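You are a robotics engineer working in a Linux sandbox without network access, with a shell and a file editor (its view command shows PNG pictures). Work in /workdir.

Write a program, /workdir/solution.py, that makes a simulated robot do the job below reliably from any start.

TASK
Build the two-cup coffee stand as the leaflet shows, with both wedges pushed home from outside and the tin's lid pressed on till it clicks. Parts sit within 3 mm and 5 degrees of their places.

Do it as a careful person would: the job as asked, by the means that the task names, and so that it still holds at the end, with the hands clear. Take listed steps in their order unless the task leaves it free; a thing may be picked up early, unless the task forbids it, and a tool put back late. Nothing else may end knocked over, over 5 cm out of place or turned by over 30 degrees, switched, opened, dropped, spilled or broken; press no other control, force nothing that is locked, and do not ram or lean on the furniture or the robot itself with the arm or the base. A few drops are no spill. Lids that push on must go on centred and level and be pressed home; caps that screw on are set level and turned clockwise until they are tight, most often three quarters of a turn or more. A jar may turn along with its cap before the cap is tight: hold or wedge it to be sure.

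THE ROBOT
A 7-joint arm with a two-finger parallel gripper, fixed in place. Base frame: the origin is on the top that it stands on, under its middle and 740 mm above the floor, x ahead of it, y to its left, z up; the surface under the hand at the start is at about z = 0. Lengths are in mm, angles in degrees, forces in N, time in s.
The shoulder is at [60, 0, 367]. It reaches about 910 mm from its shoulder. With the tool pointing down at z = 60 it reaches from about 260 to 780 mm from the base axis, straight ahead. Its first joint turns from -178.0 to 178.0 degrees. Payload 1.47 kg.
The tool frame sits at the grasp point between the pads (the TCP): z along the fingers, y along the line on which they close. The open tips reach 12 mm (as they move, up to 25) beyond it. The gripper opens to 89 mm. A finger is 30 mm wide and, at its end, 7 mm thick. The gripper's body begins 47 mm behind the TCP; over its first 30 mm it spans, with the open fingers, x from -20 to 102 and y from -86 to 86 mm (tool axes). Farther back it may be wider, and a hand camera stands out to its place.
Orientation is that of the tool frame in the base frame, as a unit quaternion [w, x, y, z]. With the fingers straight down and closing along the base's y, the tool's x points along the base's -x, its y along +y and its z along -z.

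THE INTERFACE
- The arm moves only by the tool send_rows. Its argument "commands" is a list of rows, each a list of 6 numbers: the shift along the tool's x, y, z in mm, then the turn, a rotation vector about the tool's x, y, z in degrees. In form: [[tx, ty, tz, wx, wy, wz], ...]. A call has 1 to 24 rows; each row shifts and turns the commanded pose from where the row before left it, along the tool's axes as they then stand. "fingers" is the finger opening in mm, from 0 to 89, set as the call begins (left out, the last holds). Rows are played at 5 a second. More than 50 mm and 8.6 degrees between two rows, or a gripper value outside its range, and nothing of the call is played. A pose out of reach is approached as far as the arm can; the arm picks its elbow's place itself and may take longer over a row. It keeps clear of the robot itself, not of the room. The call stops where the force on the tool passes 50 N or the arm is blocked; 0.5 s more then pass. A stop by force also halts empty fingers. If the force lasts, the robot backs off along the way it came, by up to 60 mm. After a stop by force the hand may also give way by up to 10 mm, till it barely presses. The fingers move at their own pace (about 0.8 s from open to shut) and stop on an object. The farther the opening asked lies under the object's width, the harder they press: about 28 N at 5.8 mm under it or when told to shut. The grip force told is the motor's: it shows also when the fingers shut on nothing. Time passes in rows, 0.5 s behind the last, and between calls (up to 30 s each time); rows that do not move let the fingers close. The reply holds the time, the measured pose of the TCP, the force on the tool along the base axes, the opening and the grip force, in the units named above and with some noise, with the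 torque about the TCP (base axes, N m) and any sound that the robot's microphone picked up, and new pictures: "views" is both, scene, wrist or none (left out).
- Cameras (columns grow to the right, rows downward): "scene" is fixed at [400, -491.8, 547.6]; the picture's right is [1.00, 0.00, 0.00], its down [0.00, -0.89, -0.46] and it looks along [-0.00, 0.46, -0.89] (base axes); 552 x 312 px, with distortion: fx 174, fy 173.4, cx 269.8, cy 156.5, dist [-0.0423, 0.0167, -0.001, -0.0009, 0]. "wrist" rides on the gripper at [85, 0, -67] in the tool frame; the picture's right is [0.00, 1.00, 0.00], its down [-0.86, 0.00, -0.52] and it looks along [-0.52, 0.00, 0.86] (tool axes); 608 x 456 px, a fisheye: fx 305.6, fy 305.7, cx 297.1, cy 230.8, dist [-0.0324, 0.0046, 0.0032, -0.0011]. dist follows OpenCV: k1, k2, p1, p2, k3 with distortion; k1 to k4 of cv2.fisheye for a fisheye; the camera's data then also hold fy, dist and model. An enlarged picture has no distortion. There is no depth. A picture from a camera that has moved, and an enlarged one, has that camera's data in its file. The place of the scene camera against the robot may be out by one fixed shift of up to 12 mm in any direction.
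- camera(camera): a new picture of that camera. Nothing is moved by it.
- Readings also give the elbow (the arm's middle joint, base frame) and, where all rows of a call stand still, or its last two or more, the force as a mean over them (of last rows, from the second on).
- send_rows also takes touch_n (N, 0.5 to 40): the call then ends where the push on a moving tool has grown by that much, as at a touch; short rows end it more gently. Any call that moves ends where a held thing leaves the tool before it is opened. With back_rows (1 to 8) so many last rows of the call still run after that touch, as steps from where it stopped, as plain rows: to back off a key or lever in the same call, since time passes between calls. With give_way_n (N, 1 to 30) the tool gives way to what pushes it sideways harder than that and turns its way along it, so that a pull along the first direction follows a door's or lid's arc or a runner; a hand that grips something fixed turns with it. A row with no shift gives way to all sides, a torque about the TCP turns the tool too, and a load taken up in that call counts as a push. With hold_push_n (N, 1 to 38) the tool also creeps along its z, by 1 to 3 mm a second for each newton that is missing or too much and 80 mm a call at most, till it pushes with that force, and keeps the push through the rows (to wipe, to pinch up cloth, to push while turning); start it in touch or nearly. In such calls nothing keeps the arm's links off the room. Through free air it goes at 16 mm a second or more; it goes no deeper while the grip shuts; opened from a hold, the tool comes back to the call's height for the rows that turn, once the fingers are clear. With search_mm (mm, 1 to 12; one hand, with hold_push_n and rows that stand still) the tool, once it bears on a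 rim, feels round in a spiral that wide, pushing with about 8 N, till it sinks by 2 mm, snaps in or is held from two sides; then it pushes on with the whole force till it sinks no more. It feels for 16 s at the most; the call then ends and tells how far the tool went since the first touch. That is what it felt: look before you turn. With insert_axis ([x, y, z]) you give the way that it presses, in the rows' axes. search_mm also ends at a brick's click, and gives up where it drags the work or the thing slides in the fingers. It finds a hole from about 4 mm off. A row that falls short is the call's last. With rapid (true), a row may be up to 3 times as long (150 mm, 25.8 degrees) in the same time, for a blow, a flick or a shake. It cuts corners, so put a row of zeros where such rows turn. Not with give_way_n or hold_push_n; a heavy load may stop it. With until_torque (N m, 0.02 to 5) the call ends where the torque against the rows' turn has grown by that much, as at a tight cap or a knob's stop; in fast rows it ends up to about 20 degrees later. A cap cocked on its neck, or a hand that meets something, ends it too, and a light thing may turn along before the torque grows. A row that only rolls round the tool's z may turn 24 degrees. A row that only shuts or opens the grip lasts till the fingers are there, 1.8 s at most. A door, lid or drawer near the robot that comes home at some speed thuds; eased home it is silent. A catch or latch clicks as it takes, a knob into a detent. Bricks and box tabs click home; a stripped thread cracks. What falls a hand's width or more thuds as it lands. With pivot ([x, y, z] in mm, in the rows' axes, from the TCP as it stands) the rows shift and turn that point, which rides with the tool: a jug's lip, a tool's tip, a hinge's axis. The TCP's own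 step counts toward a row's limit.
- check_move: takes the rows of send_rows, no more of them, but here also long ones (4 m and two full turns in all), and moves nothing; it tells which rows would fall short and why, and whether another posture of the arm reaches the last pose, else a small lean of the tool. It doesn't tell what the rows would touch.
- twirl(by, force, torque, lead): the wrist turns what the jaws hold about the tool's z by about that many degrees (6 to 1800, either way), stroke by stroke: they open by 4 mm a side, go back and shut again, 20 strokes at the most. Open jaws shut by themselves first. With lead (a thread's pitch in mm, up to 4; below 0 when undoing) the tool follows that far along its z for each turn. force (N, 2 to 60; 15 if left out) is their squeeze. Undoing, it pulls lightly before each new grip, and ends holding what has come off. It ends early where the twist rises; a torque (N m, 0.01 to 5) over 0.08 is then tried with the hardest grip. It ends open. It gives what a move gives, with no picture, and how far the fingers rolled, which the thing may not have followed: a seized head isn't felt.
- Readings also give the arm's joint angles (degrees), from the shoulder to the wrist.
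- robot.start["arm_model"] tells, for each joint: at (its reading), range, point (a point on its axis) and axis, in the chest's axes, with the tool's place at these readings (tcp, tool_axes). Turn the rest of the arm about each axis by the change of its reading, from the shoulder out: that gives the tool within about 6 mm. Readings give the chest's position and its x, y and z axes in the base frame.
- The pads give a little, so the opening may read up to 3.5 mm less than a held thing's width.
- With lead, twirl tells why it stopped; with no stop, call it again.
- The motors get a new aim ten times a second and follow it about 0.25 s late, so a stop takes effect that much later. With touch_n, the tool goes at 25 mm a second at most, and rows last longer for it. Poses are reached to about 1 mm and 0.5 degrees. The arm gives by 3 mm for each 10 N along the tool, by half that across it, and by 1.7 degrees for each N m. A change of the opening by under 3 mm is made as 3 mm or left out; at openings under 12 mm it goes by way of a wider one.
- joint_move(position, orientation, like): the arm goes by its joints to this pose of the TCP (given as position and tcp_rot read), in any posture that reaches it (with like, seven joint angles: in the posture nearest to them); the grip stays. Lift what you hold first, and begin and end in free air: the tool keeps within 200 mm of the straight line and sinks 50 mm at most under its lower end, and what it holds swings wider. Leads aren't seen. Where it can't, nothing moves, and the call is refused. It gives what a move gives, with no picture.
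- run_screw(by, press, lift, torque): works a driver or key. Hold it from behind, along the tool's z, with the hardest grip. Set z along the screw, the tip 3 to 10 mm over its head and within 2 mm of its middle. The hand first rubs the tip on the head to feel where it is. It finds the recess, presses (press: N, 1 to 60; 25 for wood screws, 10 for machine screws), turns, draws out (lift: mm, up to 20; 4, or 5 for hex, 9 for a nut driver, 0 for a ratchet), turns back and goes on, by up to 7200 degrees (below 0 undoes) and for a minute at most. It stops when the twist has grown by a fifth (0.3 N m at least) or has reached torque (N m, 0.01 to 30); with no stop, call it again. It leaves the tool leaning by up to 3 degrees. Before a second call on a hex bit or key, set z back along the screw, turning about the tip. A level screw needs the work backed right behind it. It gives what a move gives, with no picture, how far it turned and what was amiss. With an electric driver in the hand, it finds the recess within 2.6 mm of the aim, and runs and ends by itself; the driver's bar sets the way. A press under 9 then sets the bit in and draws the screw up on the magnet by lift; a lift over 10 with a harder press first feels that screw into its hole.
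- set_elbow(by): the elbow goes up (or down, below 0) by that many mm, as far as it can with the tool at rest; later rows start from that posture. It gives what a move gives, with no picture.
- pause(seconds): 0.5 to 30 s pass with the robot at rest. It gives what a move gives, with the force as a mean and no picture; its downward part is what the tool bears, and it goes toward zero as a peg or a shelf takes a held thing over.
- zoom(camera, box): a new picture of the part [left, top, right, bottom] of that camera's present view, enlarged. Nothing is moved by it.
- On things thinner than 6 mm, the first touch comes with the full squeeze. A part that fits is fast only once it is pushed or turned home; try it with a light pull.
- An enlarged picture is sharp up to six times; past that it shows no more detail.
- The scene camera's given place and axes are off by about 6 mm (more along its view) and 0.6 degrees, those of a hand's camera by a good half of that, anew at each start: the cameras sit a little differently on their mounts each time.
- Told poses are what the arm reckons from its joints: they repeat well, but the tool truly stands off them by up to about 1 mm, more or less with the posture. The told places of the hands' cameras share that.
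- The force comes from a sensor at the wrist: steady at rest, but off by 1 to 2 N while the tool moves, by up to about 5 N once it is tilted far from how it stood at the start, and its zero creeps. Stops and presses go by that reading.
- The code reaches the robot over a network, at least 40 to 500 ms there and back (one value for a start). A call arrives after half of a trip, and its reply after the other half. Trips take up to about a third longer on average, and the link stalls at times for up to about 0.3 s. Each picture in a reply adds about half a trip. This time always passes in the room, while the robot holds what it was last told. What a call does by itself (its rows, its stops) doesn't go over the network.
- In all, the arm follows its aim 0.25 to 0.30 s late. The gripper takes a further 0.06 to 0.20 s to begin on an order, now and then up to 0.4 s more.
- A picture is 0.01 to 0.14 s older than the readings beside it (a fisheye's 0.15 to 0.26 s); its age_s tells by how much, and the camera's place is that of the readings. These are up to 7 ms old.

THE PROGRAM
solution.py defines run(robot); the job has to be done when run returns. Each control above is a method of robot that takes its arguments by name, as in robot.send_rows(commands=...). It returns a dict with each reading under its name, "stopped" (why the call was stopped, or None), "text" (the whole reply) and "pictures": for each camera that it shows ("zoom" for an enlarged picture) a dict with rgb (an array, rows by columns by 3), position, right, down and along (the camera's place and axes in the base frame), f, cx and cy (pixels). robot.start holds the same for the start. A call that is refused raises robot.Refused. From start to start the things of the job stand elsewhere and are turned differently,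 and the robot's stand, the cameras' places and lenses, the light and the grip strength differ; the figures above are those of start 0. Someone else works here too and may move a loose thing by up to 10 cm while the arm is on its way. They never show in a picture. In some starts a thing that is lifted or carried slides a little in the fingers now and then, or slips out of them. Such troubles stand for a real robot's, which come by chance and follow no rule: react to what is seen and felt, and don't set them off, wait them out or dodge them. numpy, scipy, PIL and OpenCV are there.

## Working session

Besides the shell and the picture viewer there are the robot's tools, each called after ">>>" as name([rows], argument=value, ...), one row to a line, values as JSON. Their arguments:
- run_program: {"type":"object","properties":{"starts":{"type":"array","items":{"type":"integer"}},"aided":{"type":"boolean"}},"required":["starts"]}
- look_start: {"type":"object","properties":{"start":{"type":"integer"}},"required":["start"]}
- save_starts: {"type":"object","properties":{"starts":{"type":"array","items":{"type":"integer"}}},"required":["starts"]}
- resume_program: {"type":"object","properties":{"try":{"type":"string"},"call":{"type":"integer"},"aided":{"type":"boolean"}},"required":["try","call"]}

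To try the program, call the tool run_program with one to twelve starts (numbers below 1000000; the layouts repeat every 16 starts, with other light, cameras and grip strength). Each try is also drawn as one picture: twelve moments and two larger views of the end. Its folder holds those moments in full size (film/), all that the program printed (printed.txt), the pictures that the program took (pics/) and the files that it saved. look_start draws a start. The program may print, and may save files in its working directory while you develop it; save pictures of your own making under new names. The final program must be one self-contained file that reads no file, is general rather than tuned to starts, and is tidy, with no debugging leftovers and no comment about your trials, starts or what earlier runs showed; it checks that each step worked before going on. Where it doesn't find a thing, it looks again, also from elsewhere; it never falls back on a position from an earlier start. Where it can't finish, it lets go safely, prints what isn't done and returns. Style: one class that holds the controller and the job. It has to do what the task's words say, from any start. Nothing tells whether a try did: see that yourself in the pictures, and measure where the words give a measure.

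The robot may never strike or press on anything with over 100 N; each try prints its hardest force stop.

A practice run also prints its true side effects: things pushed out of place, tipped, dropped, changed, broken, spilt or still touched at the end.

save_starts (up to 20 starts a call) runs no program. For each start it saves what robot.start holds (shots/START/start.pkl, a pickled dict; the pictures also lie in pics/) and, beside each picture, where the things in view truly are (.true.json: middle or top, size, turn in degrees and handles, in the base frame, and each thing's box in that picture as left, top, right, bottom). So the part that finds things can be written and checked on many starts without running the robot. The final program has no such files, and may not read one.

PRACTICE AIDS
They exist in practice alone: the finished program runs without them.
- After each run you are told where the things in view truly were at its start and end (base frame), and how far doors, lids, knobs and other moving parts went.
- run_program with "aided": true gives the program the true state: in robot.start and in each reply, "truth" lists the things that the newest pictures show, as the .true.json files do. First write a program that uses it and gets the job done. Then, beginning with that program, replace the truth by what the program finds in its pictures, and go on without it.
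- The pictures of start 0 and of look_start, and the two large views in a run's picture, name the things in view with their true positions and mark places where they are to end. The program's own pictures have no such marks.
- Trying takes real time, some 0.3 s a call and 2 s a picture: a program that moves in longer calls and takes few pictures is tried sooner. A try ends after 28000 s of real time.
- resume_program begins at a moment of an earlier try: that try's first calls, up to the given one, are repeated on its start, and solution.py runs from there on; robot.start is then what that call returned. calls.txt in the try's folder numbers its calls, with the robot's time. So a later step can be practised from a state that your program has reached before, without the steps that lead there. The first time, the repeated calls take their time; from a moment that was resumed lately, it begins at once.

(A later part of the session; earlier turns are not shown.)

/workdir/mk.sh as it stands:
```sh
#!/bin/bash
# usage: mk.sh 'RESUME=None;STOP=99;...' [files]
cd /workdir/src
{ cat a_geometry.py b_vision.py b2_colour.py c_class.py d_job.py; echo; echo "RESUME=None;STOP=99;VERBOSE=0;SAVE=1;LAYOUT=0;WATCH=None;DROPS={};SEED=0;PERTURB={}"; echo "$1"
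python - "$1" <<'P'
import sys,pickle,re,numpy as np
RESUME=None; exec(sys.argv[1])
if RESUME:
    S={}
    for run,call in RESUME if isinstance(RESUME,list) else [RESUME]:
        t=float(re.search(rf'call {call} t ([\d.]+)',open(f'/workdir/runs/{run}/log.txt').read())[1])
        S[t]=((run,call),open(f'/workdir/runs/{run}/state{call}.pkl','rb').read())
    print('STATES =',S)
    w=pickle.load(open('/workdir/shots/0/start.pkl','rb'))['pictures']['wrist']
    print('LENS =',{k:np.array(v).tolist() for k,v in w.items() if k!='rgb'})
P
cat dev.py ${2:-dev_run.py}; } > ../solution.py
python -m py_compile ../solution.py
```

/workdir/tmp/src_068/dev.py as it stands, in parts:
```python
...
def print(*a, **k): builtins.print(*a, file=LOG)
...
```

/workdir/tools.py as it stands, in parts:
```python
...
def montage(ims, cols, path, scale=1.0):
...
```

>>> run_program(starts=[78,79,80,81,82,83,84,101,86,87,88,89])

```text
start 78: the program ran to its end; ended at 1249 s after 883 calls; force stops 0; side effects: none; picture: runs/072_start78/film.png
truly, at the start (base frame, mm): drip dish middle [206.0, -501.0, 8.0], turned -121.0 degrees; enamel cup middle [88.0, -468.0, 29.0], turned -108.0 degrees; stand upright middle [440.0, 195.0, 116.0], turned -90.0 degrees; locking wedge middle [157.0, -159.0, 12.0], turned -91.0 degrees; brass collar middle [188.0, -711.0, 11.0], turned -89.0 degrees; flannel coffee sock middle [434.0, -542.0, 72.0], turned -90.0 degrees; drip dish middle [312.0, -501.0, 8.0], turned -80.0 degrees; enamel cup middle [144.0, -608.0, 29.0], turned -91.0 degrees; stand upright middle [440.0, 130.0, 116.0], turned -90.0 degrees; locking wedge middle [199.0, -165.0, 12.0], turned 60.0 degrees; brass collar middle [337.0, -733.0, 11.0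], turned -82.0 degrees; flannel coffee sock middle [434.0, -628.0, 72.0], turned -90.0 degrees; name rail middle [375.0, 95.0, 36.0], turned -90.0 degrees; stand top board middle [221.0, 117.0, 7.0], turned -79.0 degrees; painted crest middle [445.0, 55.0, 42.0], turned -90.0 degrees; wooden coffee scoop middle [448.0, -17.0, 62.0], turned -90.0 degrees
truly, at the end (base frame, mm): drip dish middle [297.0, -261.0, 32.0], turned -120.0 degrees; enamel cup middle [287.0, -171.0, 57.0], turned -89.0 degrees; stand upright middle [337.0, -115.0, 120.0], turned -90.0 degrees; locking wedge middle [329.0, -116.0, 215.0], turned -90.0 degrees; brass collar middle [298.0, -170.0, 200.0], turned 62.0 degrees; flannel coffee sock middle [272.0, -170.0, 173.0], turned -90.0 degrees; enamel cup middle [286.0, -261.0, 57.0], turned -89.0 degrees; stand upright middle [337.0, -315.0, 120.0], turned -90.0 degrees; locking wedge middle [328.0, -314.0, 215.0], turned 90.0 degrees; brass collar middle [298.0, -260.0, 200.0], turned -50.0 degrees; flannel coffee sock middle [272.0, -259.0, 173.0], turned -90.0 degrees; name rail middle [353.0, -215.0, 164.0], turned -90.0 degrees; stand top board middle [313.0, -215.0, 195.0], turned -90.0 degrees; painted crest middle [352.0, -215.0, 220.0], turned -90.0 degrees; wooden coffee scoop middle [358.0, -376.0, 66.0], turned -90.0 degrees; small coffee tin middle [292.0, -376.0, 51.0], turned -103.0 degrees

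start 79: the program ran to its end; ended at 1152 s after 774 calls; force stops 1, the hardest at 50 N; side effects: none; picture: runs/072_start79/film.png
truly, at the start (base frame, mm): drip dish middle [321.0, -486.0, 8.0], turned -90.0 degrees; enamel cup middle [79.0, -367.0, 29.0], turned -65.0 degrees; stand upright middle [440.0, 195.0, 116.0], turned -90.0 degrees; locking wedge middle [173.0, -106.0, 12.0], turned -83.0 degrees; brass collar middle [187.0, -724.0, 11.0], turned -121.0 degrees; flannel coffee sock middle [433.0, -542.0, 72.0], turned -90.0 degrees; drip dish middle [322.0, -579.0, 8.0], turned -86.0 degrees; enamel cup middle [94.0, -577.0, 29.0], turned -83.0 degrees; stand upright middle [440.0, 130.0, 116.0], turned -90.0 degrees; locking wedge middle [177.0, -214.0, 12.0], turned 86.0 degrees; brass collar middle [216.0, -617.0, 11.0], turned -63.0 degrees; flannel coffee sock middle [433.0, -628.0, 72.0], turned -90.0 degrees; name rail middle [375.0, 95.0, 36.0], turned -90.0 degrees; stand top board middle [207.0, 125.0, 7.0], turned -88.0 degrees; painted crest middle [445.0, 55.0, 42.0], turned -90.0 degrees; wooden coffee scoop middle [448.0, -17.0, 62.0], turned -90.0 degrees
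truly, at the end (base frame, mm): stand upright middle [336.0, -115.0, 120.0], turned -90.0 degrees; locking wedge middle [328.0, -314.0, 215.0], turned 90.0 degrees; brass collar middle [297.0, -261.0, 200.0], turned -90.0 degrees; flannel coffee sock middle [271.0, -171.0, 173.0], turned -90.0 degrees; drip dish middle [297.0, -261.0, 32.0], turned 5.0 degrees; enamel cup middle [285.0, -260.0, 57.0], turned -90.0 degrees; stand upright middle [337.0, -315.0, 120.0], turned -90.0 degrees; locking wedge middle [327.0, -116.0, 215.0], turned -90.0 degrees; brass collar middle [297.0, -171.0, 200.0], turned -65.0 degrees; flannel coffee sock middle [270.0, -261.0, 173.0], turned -90.0 degrees; stand top board middle [312.0, -215.0, 195.0], turned -90.0 degrees; painted crest middle [350.0, -216.0, 220.0], turned -90.0 degrees; wooden coffee scoop middle [358.0, -376.0, 66.0], turned -89.0 degrees; small coffee tin middle [291.0, -377.0, 51.0], turned -83.0 degrees; coffee tin lid middle [291.0, -377.0, 90.0], turned -56.0 degrees; coffee stand base middle [315.0, -250.0, 14.0], turned -90.0 degrees

start 80: the program ran to its end; ended at 1220 s after 773 calls; force stops 0; side effects: none; picture: runs/072_start80/film.png
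truly, at the start (base frame, mm): drip dish middle [319.0, -499.0, 8.0], turned -92.0 degrees; enamel cup middle [89.0, -437.0, 29.0], turned -98.0 degrees; stand upright middle [440.0, 195.0, 116.0], turned -90.0 degrees; locking wedge middle [166.0, -117.0, 12.0], turned -71.0 degrees; brass collar middle [174.0, -677.0, 11.0], turned -53.0 degrees; flannel coffee sock middle [433.0, -542.0, 72.0], turned -90.0 degrees; drip dish middle [320.0, -595.0, 8.0], turned -90.0 degrees; enamel cup middle [221.0, -531.0, 29.0], turned -107.0 degrees; stand upright middle [440.0, 130.0, 116.0], turned -90.0 degrees; locking wedge middle [204.0, -253.0, 12.0], turned 97.0 degrees; brass collar middle [359.0, -718.0, 11.0], turned -63.0 degrees; flannel coffee sock middle [433.0, -628.0, 72.0], turned -90.0 degrees; name rail middle [375.0, 95.0, 36.0], turned -90.0 degrees; stand top board middle [226.0, 75.0, 7.0], turned -103.0 degrees; painted crest middle [445.0, 55.0, 42.0], turned -90.0 degrees; wooden coffee scoop middle [448.0, -17.0, 62.0], turned -90.0 degrees
truly, at the end (base frame, mm): drip dish middle [297.0, -169.0, 32.0], turned -32.0 degrees; enamel cup middle [286.0, -170.0, 57.0], turned -89.0 degrees; stand upright middle [337.0, -115.0, 120.0], turned -90.0 degrees; locking wedge middle [328.0, -116.0, 215.0], turned -90.0 degrees; brass collar middle [298.0, -171.0, 200.0], turned -52.0 degrees; flannel coffee sock middle [271.0, -171.0, 173.0], turned -90.0 degrees; drip dish middle [298.0, -260.0, 32.0], turned -34.0 degrees; enamel cup middle [286.0, -260.0, 57.0], turned -90.0 degrees; stand upright middle [337.0, -315.0, 120.0], turned -91.0 degrees; locking wedge middle [328.0, -314.0, 215.0], turned 89.0 degrees; brass collar middle [297.0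, -261.0, 200.0], turned -35.0 degrees; flannel coffee sock middle [271.0, -261.0, 173.0], turned -90.0 degrees; stand top board middle [313.0, -215.0, 195.0], turned -90.0 degrees; painted crest middle [351.0, -215.0, 220.0], turned -90.0 degrees; wooden coffee scoop middle [357.0, -376.0, 66.0], turned -90.0 degrees; small coffee tin middle [292.0, -377.0, 51.0], turned -77.0 degrees

start 81: the program ran to its end; ended at 1304 s after 880 calls; force stops 0; side effects: none; picture: runs/072_start81/film.png
truly, at the start (base frame, mm): drip dish middle [321.0, -502.0, 8.0], turned -84.0 degrees; enamel cup middle [95.0, -457.0, 29.0], turned -95.0 degrees; stand upright middle [440.0, 195.0, 116.0], turned -90.0 degrees; locking wedge middle [150.0, -154.0, 12.0], turned -82.0 degrees; brass collar middle [113.0, -679.0, 11.0], turned -62.0 degrees; flannel coffee sock middle [433.0, -542.0, 72.0], turned -90.0 degrees; drip dish middle [324.0, -641.0, 8.0], turned -82.0 degrees; enamel cup middle [222.0, -508.0, 29.0], turned -97.0 degrees; stand upright middle [440.0, 130.0, 116.0], turned -90.0 degrees; locking wedge middle [196.0, -317.0, 12.0], turned 74.0 degrees; brass collar middle [225.0, -610.0, 11.0], turned -79.0 degrees; flannel coffee sock middle [433.0, -628.0, 72.0], turned -90.0 degrees; name rail middle [375.0, 95.0, 36.0], turned -90.0 degrees; stand top board middle [200.0, 83.0, 7.0], turned -81.0 degrees; painted crest middle [445.0, 55.0, 42.0], turned -90.0 degrees; wooden coffee scoop middle [448.0, -17.0, 62.0], turned -90.0 degrees
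truly, at the end (base frame, mm): drip dish middle [297.0, -171.0, 32.0], turned -26.0 degrees; enamel cup middle [286.0, -171.0, 57.0], turned -89.0 degrees; stand upright middle [337.0, -115.0, 120.0], turned -90.0 degrees; locking wedge middle [328.0, -115.0, 215.0], turned -90.0 degrees; brass collar middle [297.0, -260.0, 200.0], turned -31.0 degrees; flannel coffee sock middle [270.0, -171.0, 173.0], turned -90.0 degrees; drip dish middle [297.0, -261.0, 32.0], turned 126.0 degrees; enamel cup middle [286.0, -261.0, 57.0], turned -90.0 degrees; stand upright middle [337.0, -315.0, 120.0], turned -90.0 degrees; locking wedge middle [328.0, -314.0, 215.0], turned 90.0 degrees; brass collar middle [297.0, -170.0, 200.0], turned -151.0 degrees; flannel coffee sock middle [270.0, -261.0, 173.0], turned -90.0 degrees; stand top board middle [312.0, -215.0, 195.0], turned -90.0 degrees; painted crest middle [350.0, -215.0, 220.0], turned -90.0 degrees; wooden coffee scoop middle [357.0, -376.0, 66.0], turned -90.0 degrees; small coffee tin middle [291.0, -377.0, 51.0], turned -96.0 degrees
Trying again, since the upright slipped out of the fingers.
Trying again, since the collar slipped out of the fingers.

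start 82: the program ran to its end; ended at 1230 s after 797 calls; force stops 0; side effects: none; picture: runs/072_start82/film.png
truly, at the start (base frame, mm): drip dish middle [293.0, -504.0, 8.0], turned -81.0 degrees; enamel cup middle [82.0, -439.0, 29.0], turned -86.0 degrees; stand upright middle [440.0, 195.0, 116.0], turned -90.0 degrees; locking wedge middle [88.0, -182.0, 12.0], turned -57.0 degrees; brass collar middle [157.0, -723.0, 11.0], turned -81.0 degrees; flannel coffee sock middle [433.0, -542.0, 72.0], turned -90.0 degrees; drip dish middle [300.0, -629.0, 8.0], turned -81.0 degrees; enamel cup middle [141.0, -593.0, 29.0], turned -113.0 degrees; stand upright middle [440.0, 130.0, 116.0], turned -90.0 degrees; locking wedge middle [200.0, -306.0, 12.0], turned 86.0 degrees; brass collar middle [270.0, -722.0, 11.0], turned -87.0 degrees; flannel coffee sock middle [433.0, -628.0, 72.0], turned -90.0 degrees; name rail middle [375.0, 95.0, 36.0], turned -90.0 degrees; stand top board middle [206.0, 70.0, 7.0], turned -92.0 degrees; painted crest middle [445.0, 55.0, 42.0], turned -90.0 degrees; wooden coffee scoop middle [448.0, -17.0, 62.0], turned -90.0 degrees
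truly, at the end (base frame, mm): stand upright middle [337.0, -115.0, 120.0], turned -90.0 degrees; locking wedge middle [328.0, -314.0, 215.0], turned 90.0 degrees; brass collar middle [297.0, -261.0, 200.0], turned 7.0 degrees; flannel coffee sock middle [270.0, -170.0, 173.0], turned -90.0 degrees; drip dish middle [296.0, -260.0, 32.0], turned -50.0 degrees; enamel cup middle [285.0, -260.0, 57.0], turned -89.0 degrees; stand upright middle [337.0, -315.0, 120.0], turned -90.0 degrees; locking wedge middle [328.0, -116.0, 215.0], turned -90.0 degrees; brass collar middle [297.0, -170.0, 200.0], turned -30.0 degrees; flannel coffee sock middle [270.0, -262.0, 173.0], turned -90.0 degrees; stand top board middle [312.0, -215.0, 195.0], turned -90.0 degrees; painted crest middle [351.0, -215.0, 220.0], turned -90.0 degrees; wooden coffee scoop middle [358.0, -376.0, 66.0], turned -90.0 degrees; small coffee tin middle [292.0, -377.0, 51.0], turned -89.0 degrees; coffee tin lid middle [292.0, -377.0, 90.0], turned -108.0 degrees; coffee stand base middle [315.0, -250.0, 14.0], turned -90.0 degrees

start 83: the program ran to its end; ended at 1381 s after 864 calls; force stops 0; side effects: none; picture: runs/072_start83/film.png
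truly, at the start (base frame, mm): drip dish middle [300.0, -479.0, 8.0], turned -98.0 degrees; enamel cup middle [88.0, -462.0, 29.0], turned -67.0 degrees; stand upright middle [440.0, 195.0, 116.0], turned -90.0 degrees; locking wedge middle [123.0, -173.0, 12.0], turned -68.0 degrees; brass collar middle [233.0, -695.0, 11.0], turned -86.0 degrees; flannel coffee sock middle [433.0, -542.0, 72.0], turned -90.0 degrees; drip dish middle [251.0, -589.0, 8.0], turned -106.0 degrees; enamel cup middle [121.0, -567.0, 29.0], turned -98.0 degrees; stand upright middle [440.0, 130.0, 116.0], turned -90.0 degrees; locking wedge middle [186.0, -195.0, 12.0], turned 61.0 degrees; brass collar middle [375.0, -719.0, 11.0], turned -104.0 degrees; flannel coffee sock middle [433.0, -628.0, 72.0], turned -90.0 degrees; name rail middle [375.0, 95.0, 36.0], turned -90.0 degrees; stand top board middle [234.0, 112.0, 7.0], turned -105.0 degrees; painted crest middle [445.0, 55.0, 42.0], turned -90.0 degrees; wooden coffee scoop middle [448.0, -17.0, 62.0], turned -90.0 degrees
truly, at the end (base frame, mm): stand upright middle [337.0, -115.0, 120.0], turned -90.0 degrees; locking wedge middle [328.0, -116.0, 215.0], turned -91.0 degrees; brass collar middle [297.0, -169.0, 200.0], turned 54.0 degrees; flannel coffee sock middle [272.0, -170.0, 173.0], turned -90.0 degrees; stand upright middle [337.0, -315.0, 120.0], turned -90.0 degrees; locking wedge middle [328.0, -314.0, 215.0], turned 90.0 degrees; brass collar middle [297.0, -260.0, 200.0], turned 154.0 degrees; flannel coffee sock middle [271.0, -260.0, 173.0], turned -90.0 degrees; stand top board middle [313.0, -215.0, 195.0], turned -90.0 degrees; painted crest middle [351.0, -215.0, 220.0], turned -90.0 degrees;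 wooden coffee scoop middle [358.0, -377.0, 66.0], turned -90.0 degrees; small coffee tin middle [292.0, -377.0, 51.0], turned -95.0 degrees; coffee tin lid middle [292.0, -377.0, 90.0], turned -121.0 degrees; coffee stand base middle [315.0, -250.0, 14.0], turned -90.0 degrees

start 84: the program ran to its end; ended at 1344 s after 810 calls; force stops 0; side effects: none; picture: runs/072_start84/film.png
truly, at the start (base frame, mm): drip dish middle [292.0, -509.0, 8.0], turned -89.0 degrees; enamel cup middle [161.0, -476.0, 29.0], turned -110.0 degrees; stand upright middle [440.0, 195.0, 116.0], turned -90.0 degrees; locking wedge middle [131.0, -173.0, 12.0], turned -73.0 degrees; brass collar middle [214.0, -725.0, 11.0], turned -113.0 degrees; flannel coffee sock middle [433.0, -542.0, 72.0], turned -90.0 degrees; drip dish middle [307.0, -600.0, 8.0], turned -97.0 degrees; enamel cup middle [180.0, -594.0, 29.0], turned -81.0 degrees; stand upright middle [440.0, 130.0, 116.0], turned -90.0 degrees; locking wedge middle [183.0, -182.0, 12.0], turned 108.0 degrees; brass collar middle [312.0, -721.0, 11.0], turned -102.0 degrees; flannel coffee sock middle [433.0, -628.0, 72.0], turned -90.0 degrees; name rail middle [375.0, 95.0, 36.0], turned -90.0 degrees; stand top board middle [241.0, 97.0, 7.0], turned -86.0 degrees; painted crest middle [445.0, 55.0, 42.0], turned -90.0 degrees; wooden coffee scoop middle [448.0, -17.0, 62.0], turned -90.0 degrees
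truly, at the end (base frame, mm): stand upright middle [337.0, -115.0, 120.0], turned -90.0 degrees; locking wedge middle [328.0, -116.0, 215.0], turned -90.0 degrees; brass collar middle [298.0, -261.0, 200.0], turned -24.0 degrees; flannel coffee sock middle [271.0, -171.0, 173.0], turned -90.0 degrees; stand upright middle [337.0, -315.0, 120.0], turned -90.0 degrees; locking wedge middle [328.0, -314.0, 215.0], turned 90.0 degrees; brass collar middle [298.0, -170.0, 200.0], turned 14.0 degrees; flannel coffee sock middle [270.0, -261.0, 173.0], turned -90.0 degrees; stand top board middle [313.0, -215.0, 195.0], turned -90.0 degrees; painted crest middle [352.0, -216.0, 220.0], turned -90.0 degrees; wooden coffee scoop middle [357.0, -376.0, 66.0], turned -90.0 degrees; small coffee tin middle [292.0, -376.0, 51.0], turned -89.0 degrees; coffee tin lid middle [292.0, -376.0, 90.0], turned -113.0 degrees; coffee stand base middle [315.0, -250.0, 14.0], turned -90.0 degrees

start 101: the program ran to its end; ended at 1349 s after 896 calls; force stops 0; side effects: none; picture: runs/072_start101/film.png
truly, at the start (base frame, mm): drip dish middle [314.0, -381.0, 8.0], turned -102.0 degrees; enamel cup middle [172.0, -382.0, 29.0], turned -75.0 degrees; stand upright middle [440.0, 295.0, 116.0], turned -90.0 degrees; locking wedge middle [181.0, -31.0, 12.0], turned -86.0 degrees; brass collar middle [229.0, -626.0, 11.0], turned -103.0 degrees; flannel coffee sock middle [433.0, -442.0, 72.0], turned -90.0 degrees; drip dish middle [279.0, -478.0, 8.0], turned -88.0 degrees; enamel cup middle [129.0, -475.0, 29.0], turned -102.0 degrees; stand upright middle [440.0, 230.0, 116.0], turned -90.0 degrees; locking wedge middle [219.0, -174.0, 12.0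], turned 89.0 degrees; brass collar middle [330.0, -613.0, 11.0], turned -111.0 degrees; flannel coffee sock middle [433.0, -528.0, 72.0], turned -90.0 degrees; name rail middle [375.0, 195.0, 36.0], turned -90.0 degrees; stand top board middle [217.0, 198.0, 7.0], turned -115.0 degrees; painted crest middle [445.0, 155.0, 42.0], turned -90.0 degrees; wooden coffee scoop middle [448.0, 83.0, 62.0], turned -90.0 degrees
truly, at the end (base frame, mm): stand upright middle [337.0, -15.0, 120.0], turned -90.0 degrees; locking wedge middle [328.0, -214.0, 215.0], turned 90.0 degrees; brass collar middle [298.0, -159.0, 200.0], turned -14.0 degrees; flannel coffee sock middle [271.0, -71.0, 173.0], turned -90.0 degrees; drip dish middle [298.0, -160.0, 32.0], turned -62.0 degrees; enamel cup middle [286.0, -160.0, 57.0], turned -91.0 degrees; stand upright middle [337.0, -215.0, 120.0], turned -90.0 degrees; locking wedge middle [328.0, -16.0, 215.0], turned -90.0 degrees; brass collar middle [297.0, -70.0, 200.0], turned -24.0 degrees; flannel coffee sock middle [271.0, -160.0, 173.0], turned -90.0 degrees; name rail middle [353.0, -115.0, 164.0], turned -90.0 degrees; stand top board middle [313.0, -115.0, 195.0], turned -90.0 degrees; painted crest middle [351.0, -115.0, 220.0], turned -90.0 degrees; wooden coffee scoop middle [357.0, -276.0, 66.0], turned -90.0 degrees; small coffee tin middle [292.0, -277.0, 51.0], turned -41.0 degrees; coffee tin lid middle [292.0, -277.0, 90.0], turned -11.0 degrees
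Trying again, since the board slipped out of the fingers.

start 86: the program ran to its end; ended at 1124 s after 775 calls; force stops 1, the hardest at 50 N; side effects: none; picture: runs/072_start86/film.png
truly, at the start (base frame, mm): drip dish middle [288.0, -476.0, 8.0], turned -95.0 degrees; enamel cup middle [179.0, -472.0, 29.0], turned -117.0 degrees; stand upright middle [440.0, 195.0, 116.0], turned -90.0 degrees; locking wedge middle [212.0, -118.0, 12.0], turned -92.0 degrees; brass collar middle [221.0, -719.0, 11.0], turned -117.0 degrees; flannel coffee sock middle [433.0, -542.0, 72.0], turned -90.0 degrees; drip dish middle [266.0, -607.0, 8.0], turned -76.0 degrees; enamel cup middle [163.0, -602.0, 29.0], turned -73.0 degrees; stand upright middle [440.0, 130.0, 116.0], turned -90.0 degrees; locking wedge middle [136.0, -248.0, 12.0], turned 98.0 degrees; brass collar middle [311.0, -712.0, 11.0], turned -81.0 degrees; flannel coffee sock middle [433.0, -628.0, 72.0], turned -90.0 degrees; name rail middle [375.0, 95.0, 36.0], turned -90.0 degrees; stand top board middle [217.0, 67.0, 7.0], turned -84.0 degrees; painted crest middle [445.0, 55.0, 42.0], turned -90.0 degrees; wooden coffee scoop middle [448.0, -17.0, 62.0], turned -90.0 degrees
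truly, at the end (base frame, mm): drip dish middle [297.0, -169.0, 32.0], turned -98.0 degrees; enamel cup middle [286.0, -170.0, 57.0], turned -90.0 degrees; stand upright middle [337.0, -115.0, 120.0], turned -90.0 degrees; locking wedge middle [328.0, -314.0, 215.0], turned 90.0 degrees; brass collar middle [297.0, -260.0, 200.0], turned -61.0 degrees; flannel coffee sock middle [270.0, -170.0, 173.0], turned -90.0 degrees; drip dish middle [296.0, -260.0, 32.0], turned -75.0 degrees; enamel cup middle [285.0, -261.0, 57.0], turned -90.0 degrees; stand upright middle [337.0, -315.0, 120.0], turned -90.0 degrees; locking wedge middle [328.0, -115.0, 215.0], turned -90.0 degrees; brass collar middle [297.0, -170.0, 200.0], turned -53.0 degrees; flannel coffee sock middle [270.0, -261.0, 173.0], turned -90.0 degrees; name rail middle [354.0, -215.0, 164.0], turned -90.0 degrees; stand top board middle [312.0, -215.0, 195.0], turned -90.0 degrees; painted crest middle [351.0, -215.0, 220.0], turned -90.0 degrees; wooden coffee scoop middle [358.0, -376.0, 66.0], turned -90.0 degrees

start 87: the program ran to its end; ended at 1723 s after 1013 calls; force stops 0; side effects: none; picture: runs/072_start87/film.png
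truly, at the start (base frame, mm): drip dish middle [317.0, -505.0, 8.0], turned -87.0 degrees; enamel cup middle [171.0, -470.0, 29.0], turned -78.0 degrees; stand upright middle [440.0, 195.0, 116.0], turned -90.0 degrees; locking wedge middle [158.0, -212.0, 12.0], turned -89.0 degrees; brass collar middle [226.0, -627.0, 11.0], turned -115.0 degrees; flannel coffee sock middle [433.0, -542.0, 72.0], turned -90.0 degrees; drip dish middle [322.0, -629.0, 8.0], turned -82.0 degrees; enamel cup middle [122.0, -613.0, 29.0], turned -84.0 degrees; stand upright middle [440.0, 130.0, 116.0], turned -90.0 degrees; locking wedge middle [188.0, -171.0, 12.0], turned 90.0 degrees; brass collar middle [309.0, -738.0, 11.0], turned -63.0 degrees; flannel coffee sock middle [433.0, -628.0, 72.0], turned -90.0 degrees; name rail middle [375.0, 95.0, 36.0], turned -90.0 degrees; stand top board middle [220.0, 80.0, 7.0], turned -107.0 degrees; painted crest middle [445.0, 55.0, 42.0], turned -90.0 degrees; wooden coffee scoop middle [448.0, -17.0, 62.0], turned -90.0 degrees
truly, at the end (base frame, mm): stand upright middle [337.0, -115.0, 120.0], turned -90.0 degrees; locking wedge middle [328.0, -315.0, 215.0], turned 90.0 degrees; brass collar middle [298.0, -171.0, 200.0], turned -26.0 degrees; flannel coffee sock middle [271.0, -171.0, 173.0], turned -90.0 degrees; drip dish middle [297.0, -261.0, 32.0], turned -52.0 degrees; enamel cup middle [286.0, -261.0, 57.0], turned -91.0 degrees; stand upright middle [337.0, -315.0, 120.0], turned -90.0 degrees; locking wedge middle [329.0, -116.0, 215.0], turned -90.0 degrees; brass collar middle [298.0, -261.0, 200.0], turned -158.0 degrees; flannel coffee sock middle [271.0, -261.0, 173.0], turned -90.0 degrees; stand top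 board middle [313.0, -215.0, 195.0], turned -90.0 degrees; painted crest middle [352.0, -216.0, 220.0], turned -90.0 degrees; wooden coffee scoop middle [358.0, -376.0, 66.0], turned -90.0 degrees; small coffee tin middle [292.0, -377.0, 51.0], turned -96.0 degrees; coffee tin lid middle [292.0, -377.0, 90.0], turned -101.0 degrees; coffee stand base middle [315.0, -250.0, 14.0], turned -90.0 degrees
Trying again, since the upright does not go in.
Trying again, since the collar slipped out of the fingers.

start 88: the program ran to its end; ended at 1655 s after 980 calls; force stops 0; side effects: none; picture: runs/072_start88/film.png
truly, at the start (base frame, mm): drip dish middle [291.0, -500.0, 8.0], turned -86.0 degrees; enamel cup middle [141.0, -500.0, 29.0], turned -102.0 degrees; stand upright middle [440.0, 195.0, 116.0], turned -90.0 degrees; locking wedge middle [189.0, -60.0, 12.0], turned -67.0 degrees; brass collar middle [203.0, -713.0, 11.0], turned -114.0 degrees; flannel coffee sock middle [433.0, -542.0, 72.0], turned -90.0 degrees; drip dish middle [317.0, -592.0, 8.0], turned -86.0 degrees; enamel cup middle [127.0, -603.0, 29.0], turned -98.0 degrees; stand upright middle [440.0, 130.0, 116.0], turned -90.0 degrees; locking wedge middle [192.0, -181.0, 12.0], turned 76.0 degrees; brass collar middle [323.0, -685.0, 11.0], turned -112.0 degrees; flannel coffee sock middle [433.0, -628.0, 72.0], turned -90.0 degrees; name rail middle [375.0, 95.0, 36.0], turned -90.0 degrees; stand top board middle [255.0, 139.0, 7.0], turned -100.0 degrees; painted crest middle [445.0, 55.0, 42.0], turned -90.0 degrees; wooden coffee scoop middle [448.0, -17.0, 62.0], turned -90.0 degrees
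truly, at the end (base frame, mm): stand upright middle [337.0, -115.0, 120.0], turned -90.0 degrees; locking wedge middle [328.0, -314.0, 215.0], turned 90.0 degrees; brass collar middle [297.0, -260.0, 200.0], turned -29.0 degrees; flannel coffee sock middle [272.0, -172.0, 173.0], turned -90.0 degrees; drip dish middle [297.0, -261.0, 32.0], turned -84.0 degrees; enamel cup middle [284.0, -263.0, 57.0], turned -92.0 degrees; stand upright middle [337.0, -315.0, 120.0], turned -90.0 degrees; locking wedge middle [328.0, -116.0, 215.0], turned -90.0 degrees; brass collar middle [298.0, -171.0, 200.0], turned 14.0 degrees; flannel coffee sock middle [271.0, -262.0, 173.0], turned -90.0 degrees; name rail middle [354.0, -215.0, 164.0], turned -90.0 degrees; stand top board middle [313.0, -215.0, 195.0], turned -90.0 degrees; painted crest middle [351.0, -215.0, 220.0], turned -90.0 degrees; wooden coffee scoop middle [357.0, -376.0, 66.0], turned -90.0 degrees; small coffee tin middle [291.0, -377.0, 51.0], turned -55.0 degrees; coffee tin lid middle [291.0, -377.0, 90.0], turned -121.0 degrees
Trying again, since the wedge slipped out of the fingers.
Trying again, since the cup slipped out of the fingers.

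start 89: the program ran to its end; ended at 1244 s after 824 calls; force stops 0; side effects: none; picture: runs/072_start89/film.png
truly, at the start (base frame, mm): drip dish middle [327.0, -492.0, 8.0], turned -86.0 degrees; enamel cup middle [109.0, -482.0, 29.0], turned -58.0 degrees; stand upright middle [440.0, 195.0, 116.0], turned -90.0 degrees; locking wedge middle [197.0, -127.0, 12.0], turned -120.0 degrees; brass collar middle [215.0, -732.0, 11.0], turned -74.0 degrees; flannel coffee sock middle [434.0, -542.0, 72.0], turned -90.0 degrees; drip dish middle [302.0, -595.0, 8.0], turned -59.0 degrees; enamel cup middle [161.0, -575.0, 29.0], turned -85.0 degrees; stand upright middle [440.0, 130.0, 116.0], turned -90.0 degrees; locking wedge middle [188.0, -285.0, 12.0], turned 89.0 degrees; brass collar middle [321.0, -719.0, 11.0], turned -97.0 degrees; flannel coffee sock middle [434.0, -628.0, 72.0], turned -90.0 degrees; name rail middle [375.0, 95.0, 36.0], turned -90.0 degrees; stand top board middle [220.0, 112.0, 7.0], turned -72.0 degrees; painted crest middle [445.0, 55.0, 42.0], turned -90.0 degrees; wooden coffee scoop middle [448.0, -17.0, 62.0], turned -90.0 degrees
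truly, at the end (base frame, mm): stand upright middle [337.0, -115.0, 120.0], turned -90.0 degrees; locking wedge middle [328.0, -116.0, 215.0], turned -90.0 degrees; brass collar middle [298.0, -260.0, 200.0], turned -15.0 degrees; flannel coffee sock middle [271.0, -170.0, 173.0], turned -90.0 degrees; drip dish middle [298.0, -261.0, 32.0], turned -59.0 degrees; enamel cup middle [287.0, -261.0, 57.0], turned -90.0 degrees; stand upright middle [337.0, -315.0, 120.0], turned -90.0 degrees; locking wedge middle [328.0, -314.0, 215.0], turned 90.0 degrees; brass collar middle [298.0, -171.0, 200.0], turned -70.0 degrees; flannel coffee sock middle [271.0, -260.0, 173.0], turned -90.0 degrees; name rail middle [353.0, -215.0, 164.0], turned -90.0 degrees; stand top board middle [313.0, -215.0, 195.0], turned -90.0 degrees; painted crest middle [352.0, -215.0, 220.0], turned -90.0 degrees; wooden coffee scoop middle [358.0, -376.0, 66.0], turned -90.0 degrees; small coffee tin middle [291.0, -376.0, 51.0], turned -112.0 degrees; coffee tin lid middle [291.0, -376.0, 90.0], turned -35.0 degrees
```

```bash
cd /workdir; ls runs/072_start88; ls runs/072_start88/pics | wc -l; ls runs/072_start88/pics | head -8; ls runs/072_start88/film; grep -v "send_rows$\|zoom$\|joint_move$\|camera$\|check_move$" runs/072_start79/calls.txt | head; sed -n '/^def apart/,/^def /p' src/a_geometry.py; sed -n 322,337p src/a_geometry.py
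```

```text
calls.txt
film
film.png
pics
printed.txt
solution.py
382
000_scene.json
000_scene.png
000_wrist.json
000_wrist.png
005_wrist.json
005_wrist.png
009_wrist.json
009_wrist.png
00_0s.png
01_36s.png
02_120s.png
03_168s.png
04_235s.png
05_373s.png
06_544s.png
07_859s.png
08_1005s.png
09_1179s.png
10_1452s.png
11_1655s.png
def apart(shape, A, B):
    """How far the shape's middle goes from one pose to the other."""
    return norm(apply(A, shape.middle) - apply(B, shape.middle))


def contains(thing, point):
               for rack, held in RACKS.items()})

# Each part's kind and its place, seen from the middle of the base's top, in the leaflet's order.
STEPS = [
    ("dish", pose(-18, 80, -3.3)), ("dish", pose(-18, -10, -3.3)),
    ("cup", pose(-18, 80, -0.2)), ("cup", pose(-18, -10, -0.2)),
    ("tin", pose(-24, -126, -8)),
    ("scoop", pose(40, -126, -18)), ("lid", pose(-24, -126, 48)),
    ("upright", pose(22, -65, 0)), ("upright", pose(22, 135, 0)),
    ("rail", pose(38, 35, 113.5)),
    ("board", pose(-2.5, 35, 161.5)),
    ("wedge", pose(12.9, 144, 175.5, -90)), ("wedge", pose(12.9, -74, 175.5, 90)),
    ("crest", pose(36, 35, 175.5)),
    ("collar", pose(-18, 80, 163.5)), ("collar", pose(-18, -10, 163.5)),
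    ("sock", pose(-18, 80, 184.5)), ("sock", pose(-18, -10, 184.5)),
]
```

View /workdir/runs/072_start88/film.png

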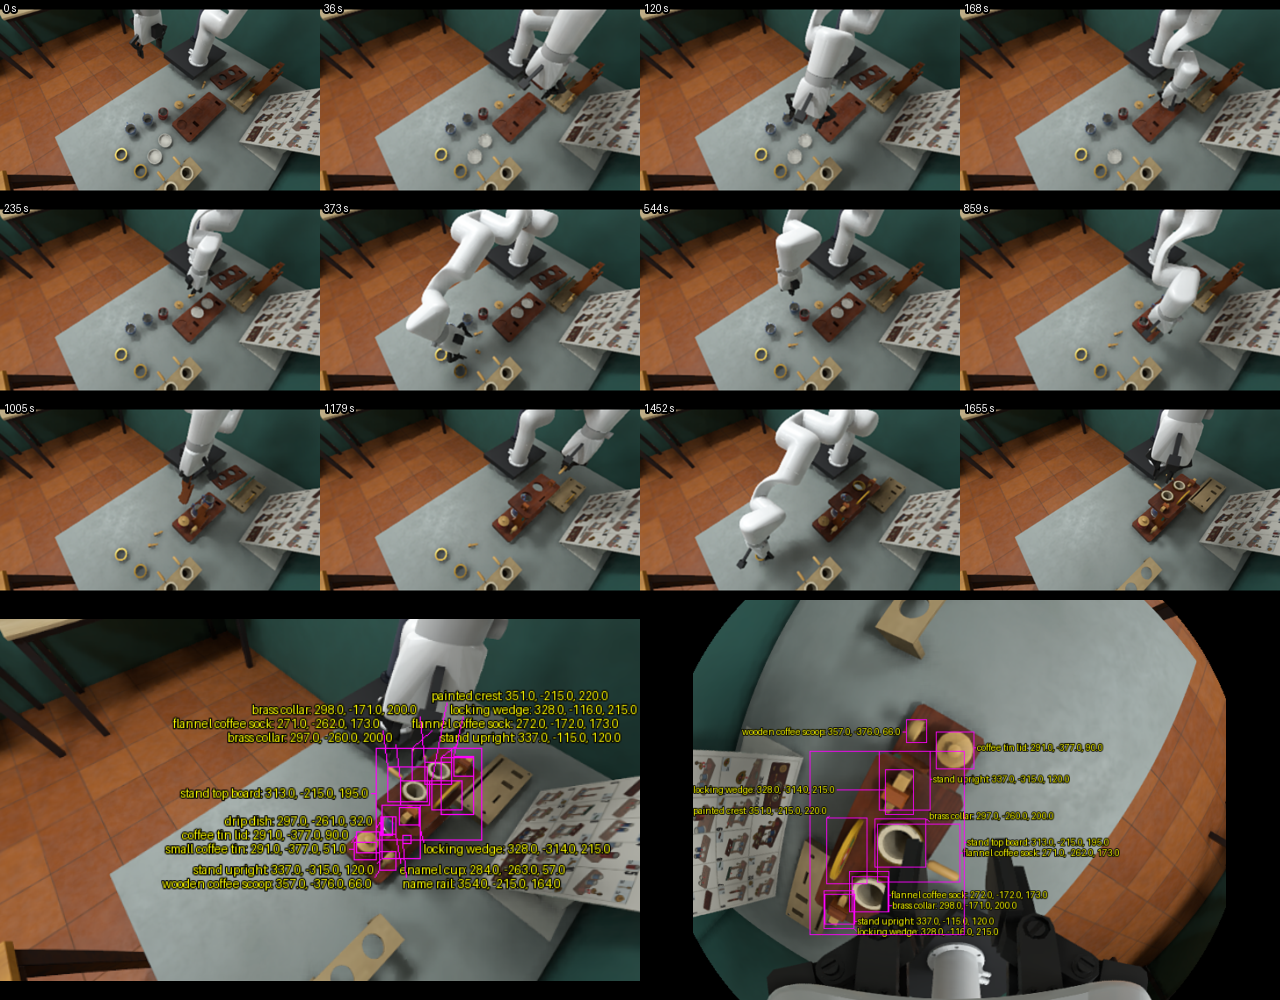

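```bash
cd /workdir; awk '$4=="zoom" && $2>600 && $2<1130 {printf "%s(%d) ",$1,$2}' runs/072_start88/calls.txt; echo; python - <<'E'
import cv2,glob
from tools import montage
L=[l.split() for l in open('runs/072_start88/calls.txt')]
ims=[]
for n,t,_,k in [l[:4] for l in L]:
    if k=='zoom' and (690<float(t)<850 or 1040<float(t)<1100):
        f=glob.glob(f'runs/072_start88/pics/{int(n):03d}_*.png')
        im=cv2.resize(cv2.imread(f[0]),(500,500)); im=(255*(im/255.)**0.7).astype('uint8'); cv2.putText(im,f'{n} {t}',(5,30),0,1,(0,255,255),2); ims.append(im[...,::-1])
print(len(ims)); montage(ims,7,'tmp/a.png',0.5)
E
```

```text
313(605) 320(616) 322(619) 335(636) 338(642) 342(649) 346(656) 353(666) 355(669) 377(698) 382(703) 386(709) 393(718) 395(721) 408(739) 413(747) 416(751) 418(753) 423(761) 425(764) 429(778) 433(784) 440(795) 444(802) 449(812) 461(828) 466(837) 470(843) 477(856) 479(859) 491(876) 493(879) 497(884) 501(890) 508(900) 510(903) 522(921) 526(927) 530(933) 540(950) 545(959) 557(977) 560(981) 564(987) 574(1005) 579(1014) 597(1038) 601(1044) 605(1050) 612(1062) 637(1099) 640(1104) 642(1106) 646(1112) 650(1120) Traceback (most recent call last):
  File "<stdin>", line 8, in <module>
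IndexError: list index out of range
```

View /workdir/tmp/a.png

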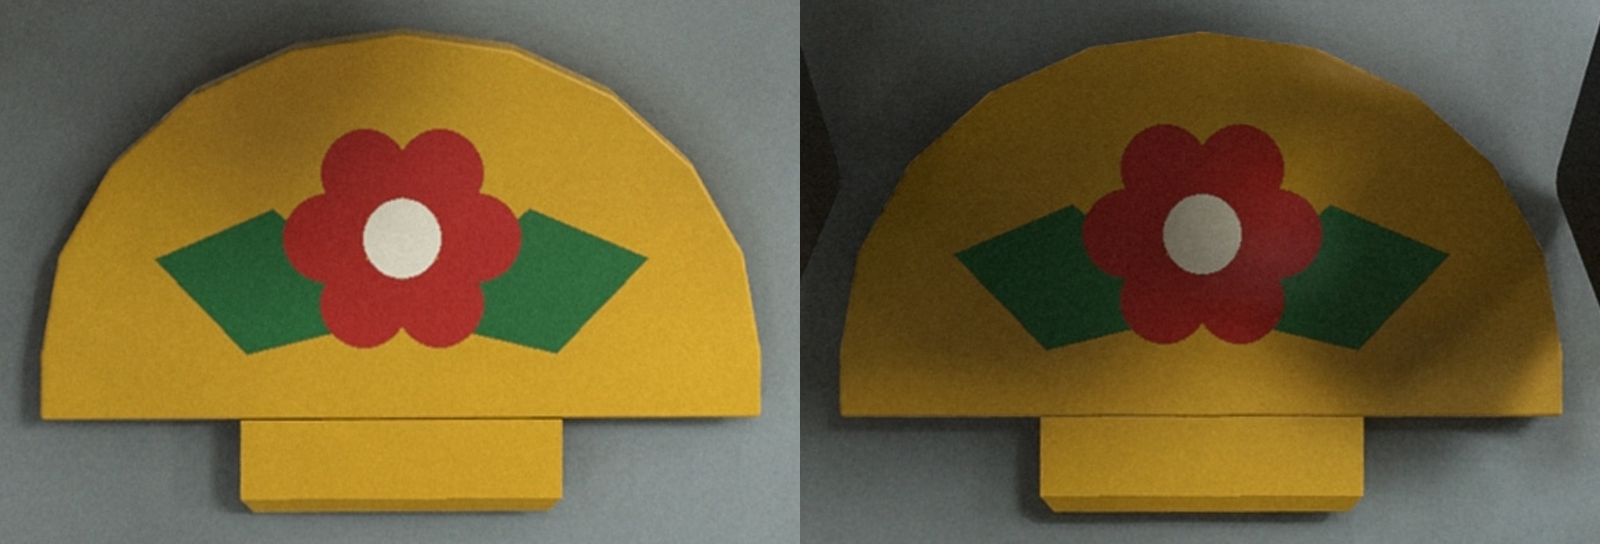

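```bash
cd /workdir; cat > tmp/fin.py <<'E'
import cv2,glob,sys
sys.path.insert(0,'/workdir')
from tools import montage
run=sys.argv[1]; spans=eval(sys.argv[2])
L=[l.split() for l in open(f'runs/{run}/calls.txt')]
L=[l for l in L if l[3] in ('zoom','camera')]
F=sorted([f for f in glob.glob(f'runs/{run}/pics/*.png') if '/000_' not in f],key=lambda f:int(f.split('/')[-1].split('_')[0]))
print(len(L),len(F))
ims=[]
for l,f in zip(L,F):
    if any(a<float(l[1])<b for a,b in spans):
        im=cv2.resize(cv2.imread(f),(500,500)); im=(255*(im/255.)**0.7).astype('uint8'); cv2.putText(im,f'{l[0]} {l[1]} {f.split("/")[-1][:4]}',(5,30),0,1,(0,255,255),2); ims.append(im[...,::-1])
montage(ims,int(sys.argv[3]),'tmp/a.png',float(sys.argv[4]))
E
python tmp/fin.py 072_start88 "[(690,850),(1090,1115)]" 7 0.5
```

```text
189 189
```

View /workdir/tmp/a.png

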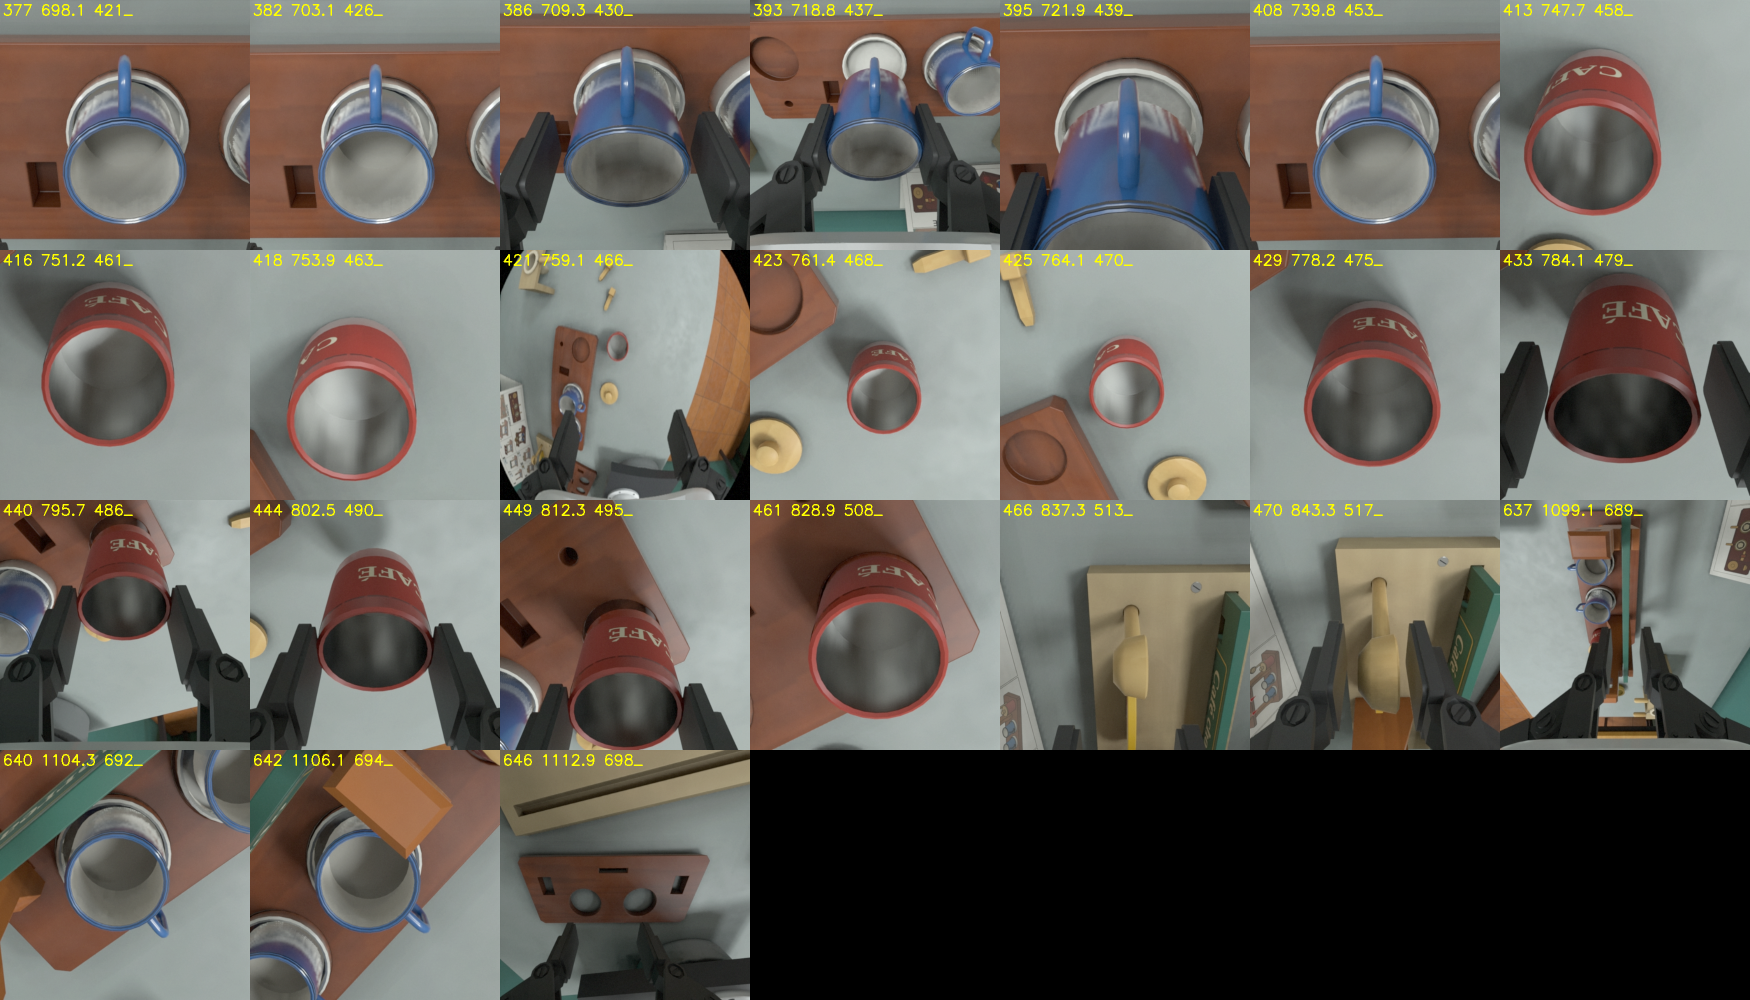

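```bash
cd /workdir; grep -h " cal " runs/0[3-6]*/log.txt | sed 's/  */ /g; s/from.*//' | awk '{print $NF}' | sort -n | tr '\n' ' '; ./mk.sh 'STOP=6;VERBOSE=0;SAVE=1'
```

```text
0.58 0.8 0.8 0.81 0.82 0.82 0.83 0.83 0.83 0.84 0.84 0.84 0.84 0.85 0.85 0.85 0.86 0.86 0.87 0.87 0.87 0.87 0.87 0.87 0.87 0.87 0.87 0.87 0.87 0.88 0.88 0.88 0.88 0.88 0.88 0.88 0.89 0.89 0.89 0.89 0.89 0.89 0.89 0.9 0.9 0.9 0.9 0.9 0.9 0.9 0.9 0.9 0.9 0.91 0.91 0.91 0.91 0.91 0.91 0.91 0.92 0.92 0.92 0.92 0.92 0.92 0.92 0.92 0.92 0.92 0.92 0.92 0.92 0.92 0.92 0.92 0.92 0.93 0.93 0.93 0.93 0.93 0.93 0.94 0.94 0.94 0.94 0.95 0.95 0.95 0.96 
```

>>> run_program(starts=[88], aided=true)

```text
start 88: the program ran to its end; ended at 685 s after 354 calls; force stops 1, the hardest at 50 N; side effects: none; picture: runs/073_start88/film.png
truly, at the start (base frame, mm): drip dish middle [291.0, -500.0, 8.0], turned -86.0 degrees; enamel cup middle [141.0, -500.0, 29.0], turned -102.0 degrees; stand upright middle [440.0, 195.0, 116.0], turned -90.0 degrees; locking wedge middle [189.0, -60.0, 12.0], turned -67.0 degrees; brass collar middle [203.0, -713.0, 11.0], turned -114.0 degrees; flannel coffee sock middle [433.0, -542.0, 72.0], turned -90.0 degrees; drip dish middle [317.0, -592.0, 8.0], turned -86.0 degrees; enamel cup middle [127.0, -603.0, 29.0], turned -98.0 degrees; stand upright middle [440.0, 130.0, 116.0], turned -90.0 degrees; locking wedge middle [192.0, -181.0, 12.0], turned 76.0 degrees; brass collar middle [323.0, -685.0, 11.0], turned -112.0 degrees; flannel coffee sock middle [433.0, -628.0, 72.0], turned -90.0 degrees; name rail middle [375.0, 95.0, 36.0], turned -90.0 degrees; stand top board middle [255.0, 139.0, 7.0], turned -100.0 degrees; painted crest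 middle [445.0, 55.0, 42.0], turned -90.0 degrees; wooden coffee scoop middle [448.0, -17.0, 62.0], turned -90.0 degrees
truly, at the end (base frame, mm): drip dish middle [297.0, -171.0, 32.0], turned -57.0 degrees; enamel cup middle [285.0, -171.0, 57.0], turned -91.0 degrees; stand upright middle [440.0, 195.0, 116.0], turned -90.0 degrees; locking wedge middle [318.0, -561.0, 12.0], turned -7.0 degrees; brass collar middle [203.0, -713.0, 11.0], turned -114.0 degrees; flannel coffee sock middle [433.0, -542.0, 72.0], turned -90.0 degrees; drip dish middle [297.0, -261.0, 32.0], turned -88.0 degrees; enamel cup middle [286.0, -261.0, 57.0], turned -91.0 degrees; stand upright middle [440.0, 130.0, 116.0], turned -90.0 degrees; locking wedge middle [247.0, -489.0, 12.0], turned 83.0 degrees; brass collar middle [323.0, -685.0, 11.0], turned -112.0 degrees; flannel coffee sock middle [433.0, -628.0, 72.0], turned -90.0 degrees; name rail middle [375.0, 95.0, 36.0], turned -90.0 degrees; stand top board middle [255.0, 139.0, 7.0], turned -100.0 degrees; painted crest middle [445.0, 55.0, 42.0], turned -90.0 degrees; wooden coffee scoop middle [448.0, -17.0, 62.0], turned -90.0 degrees
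trouble 236 the cup slipped out of the fingers
```

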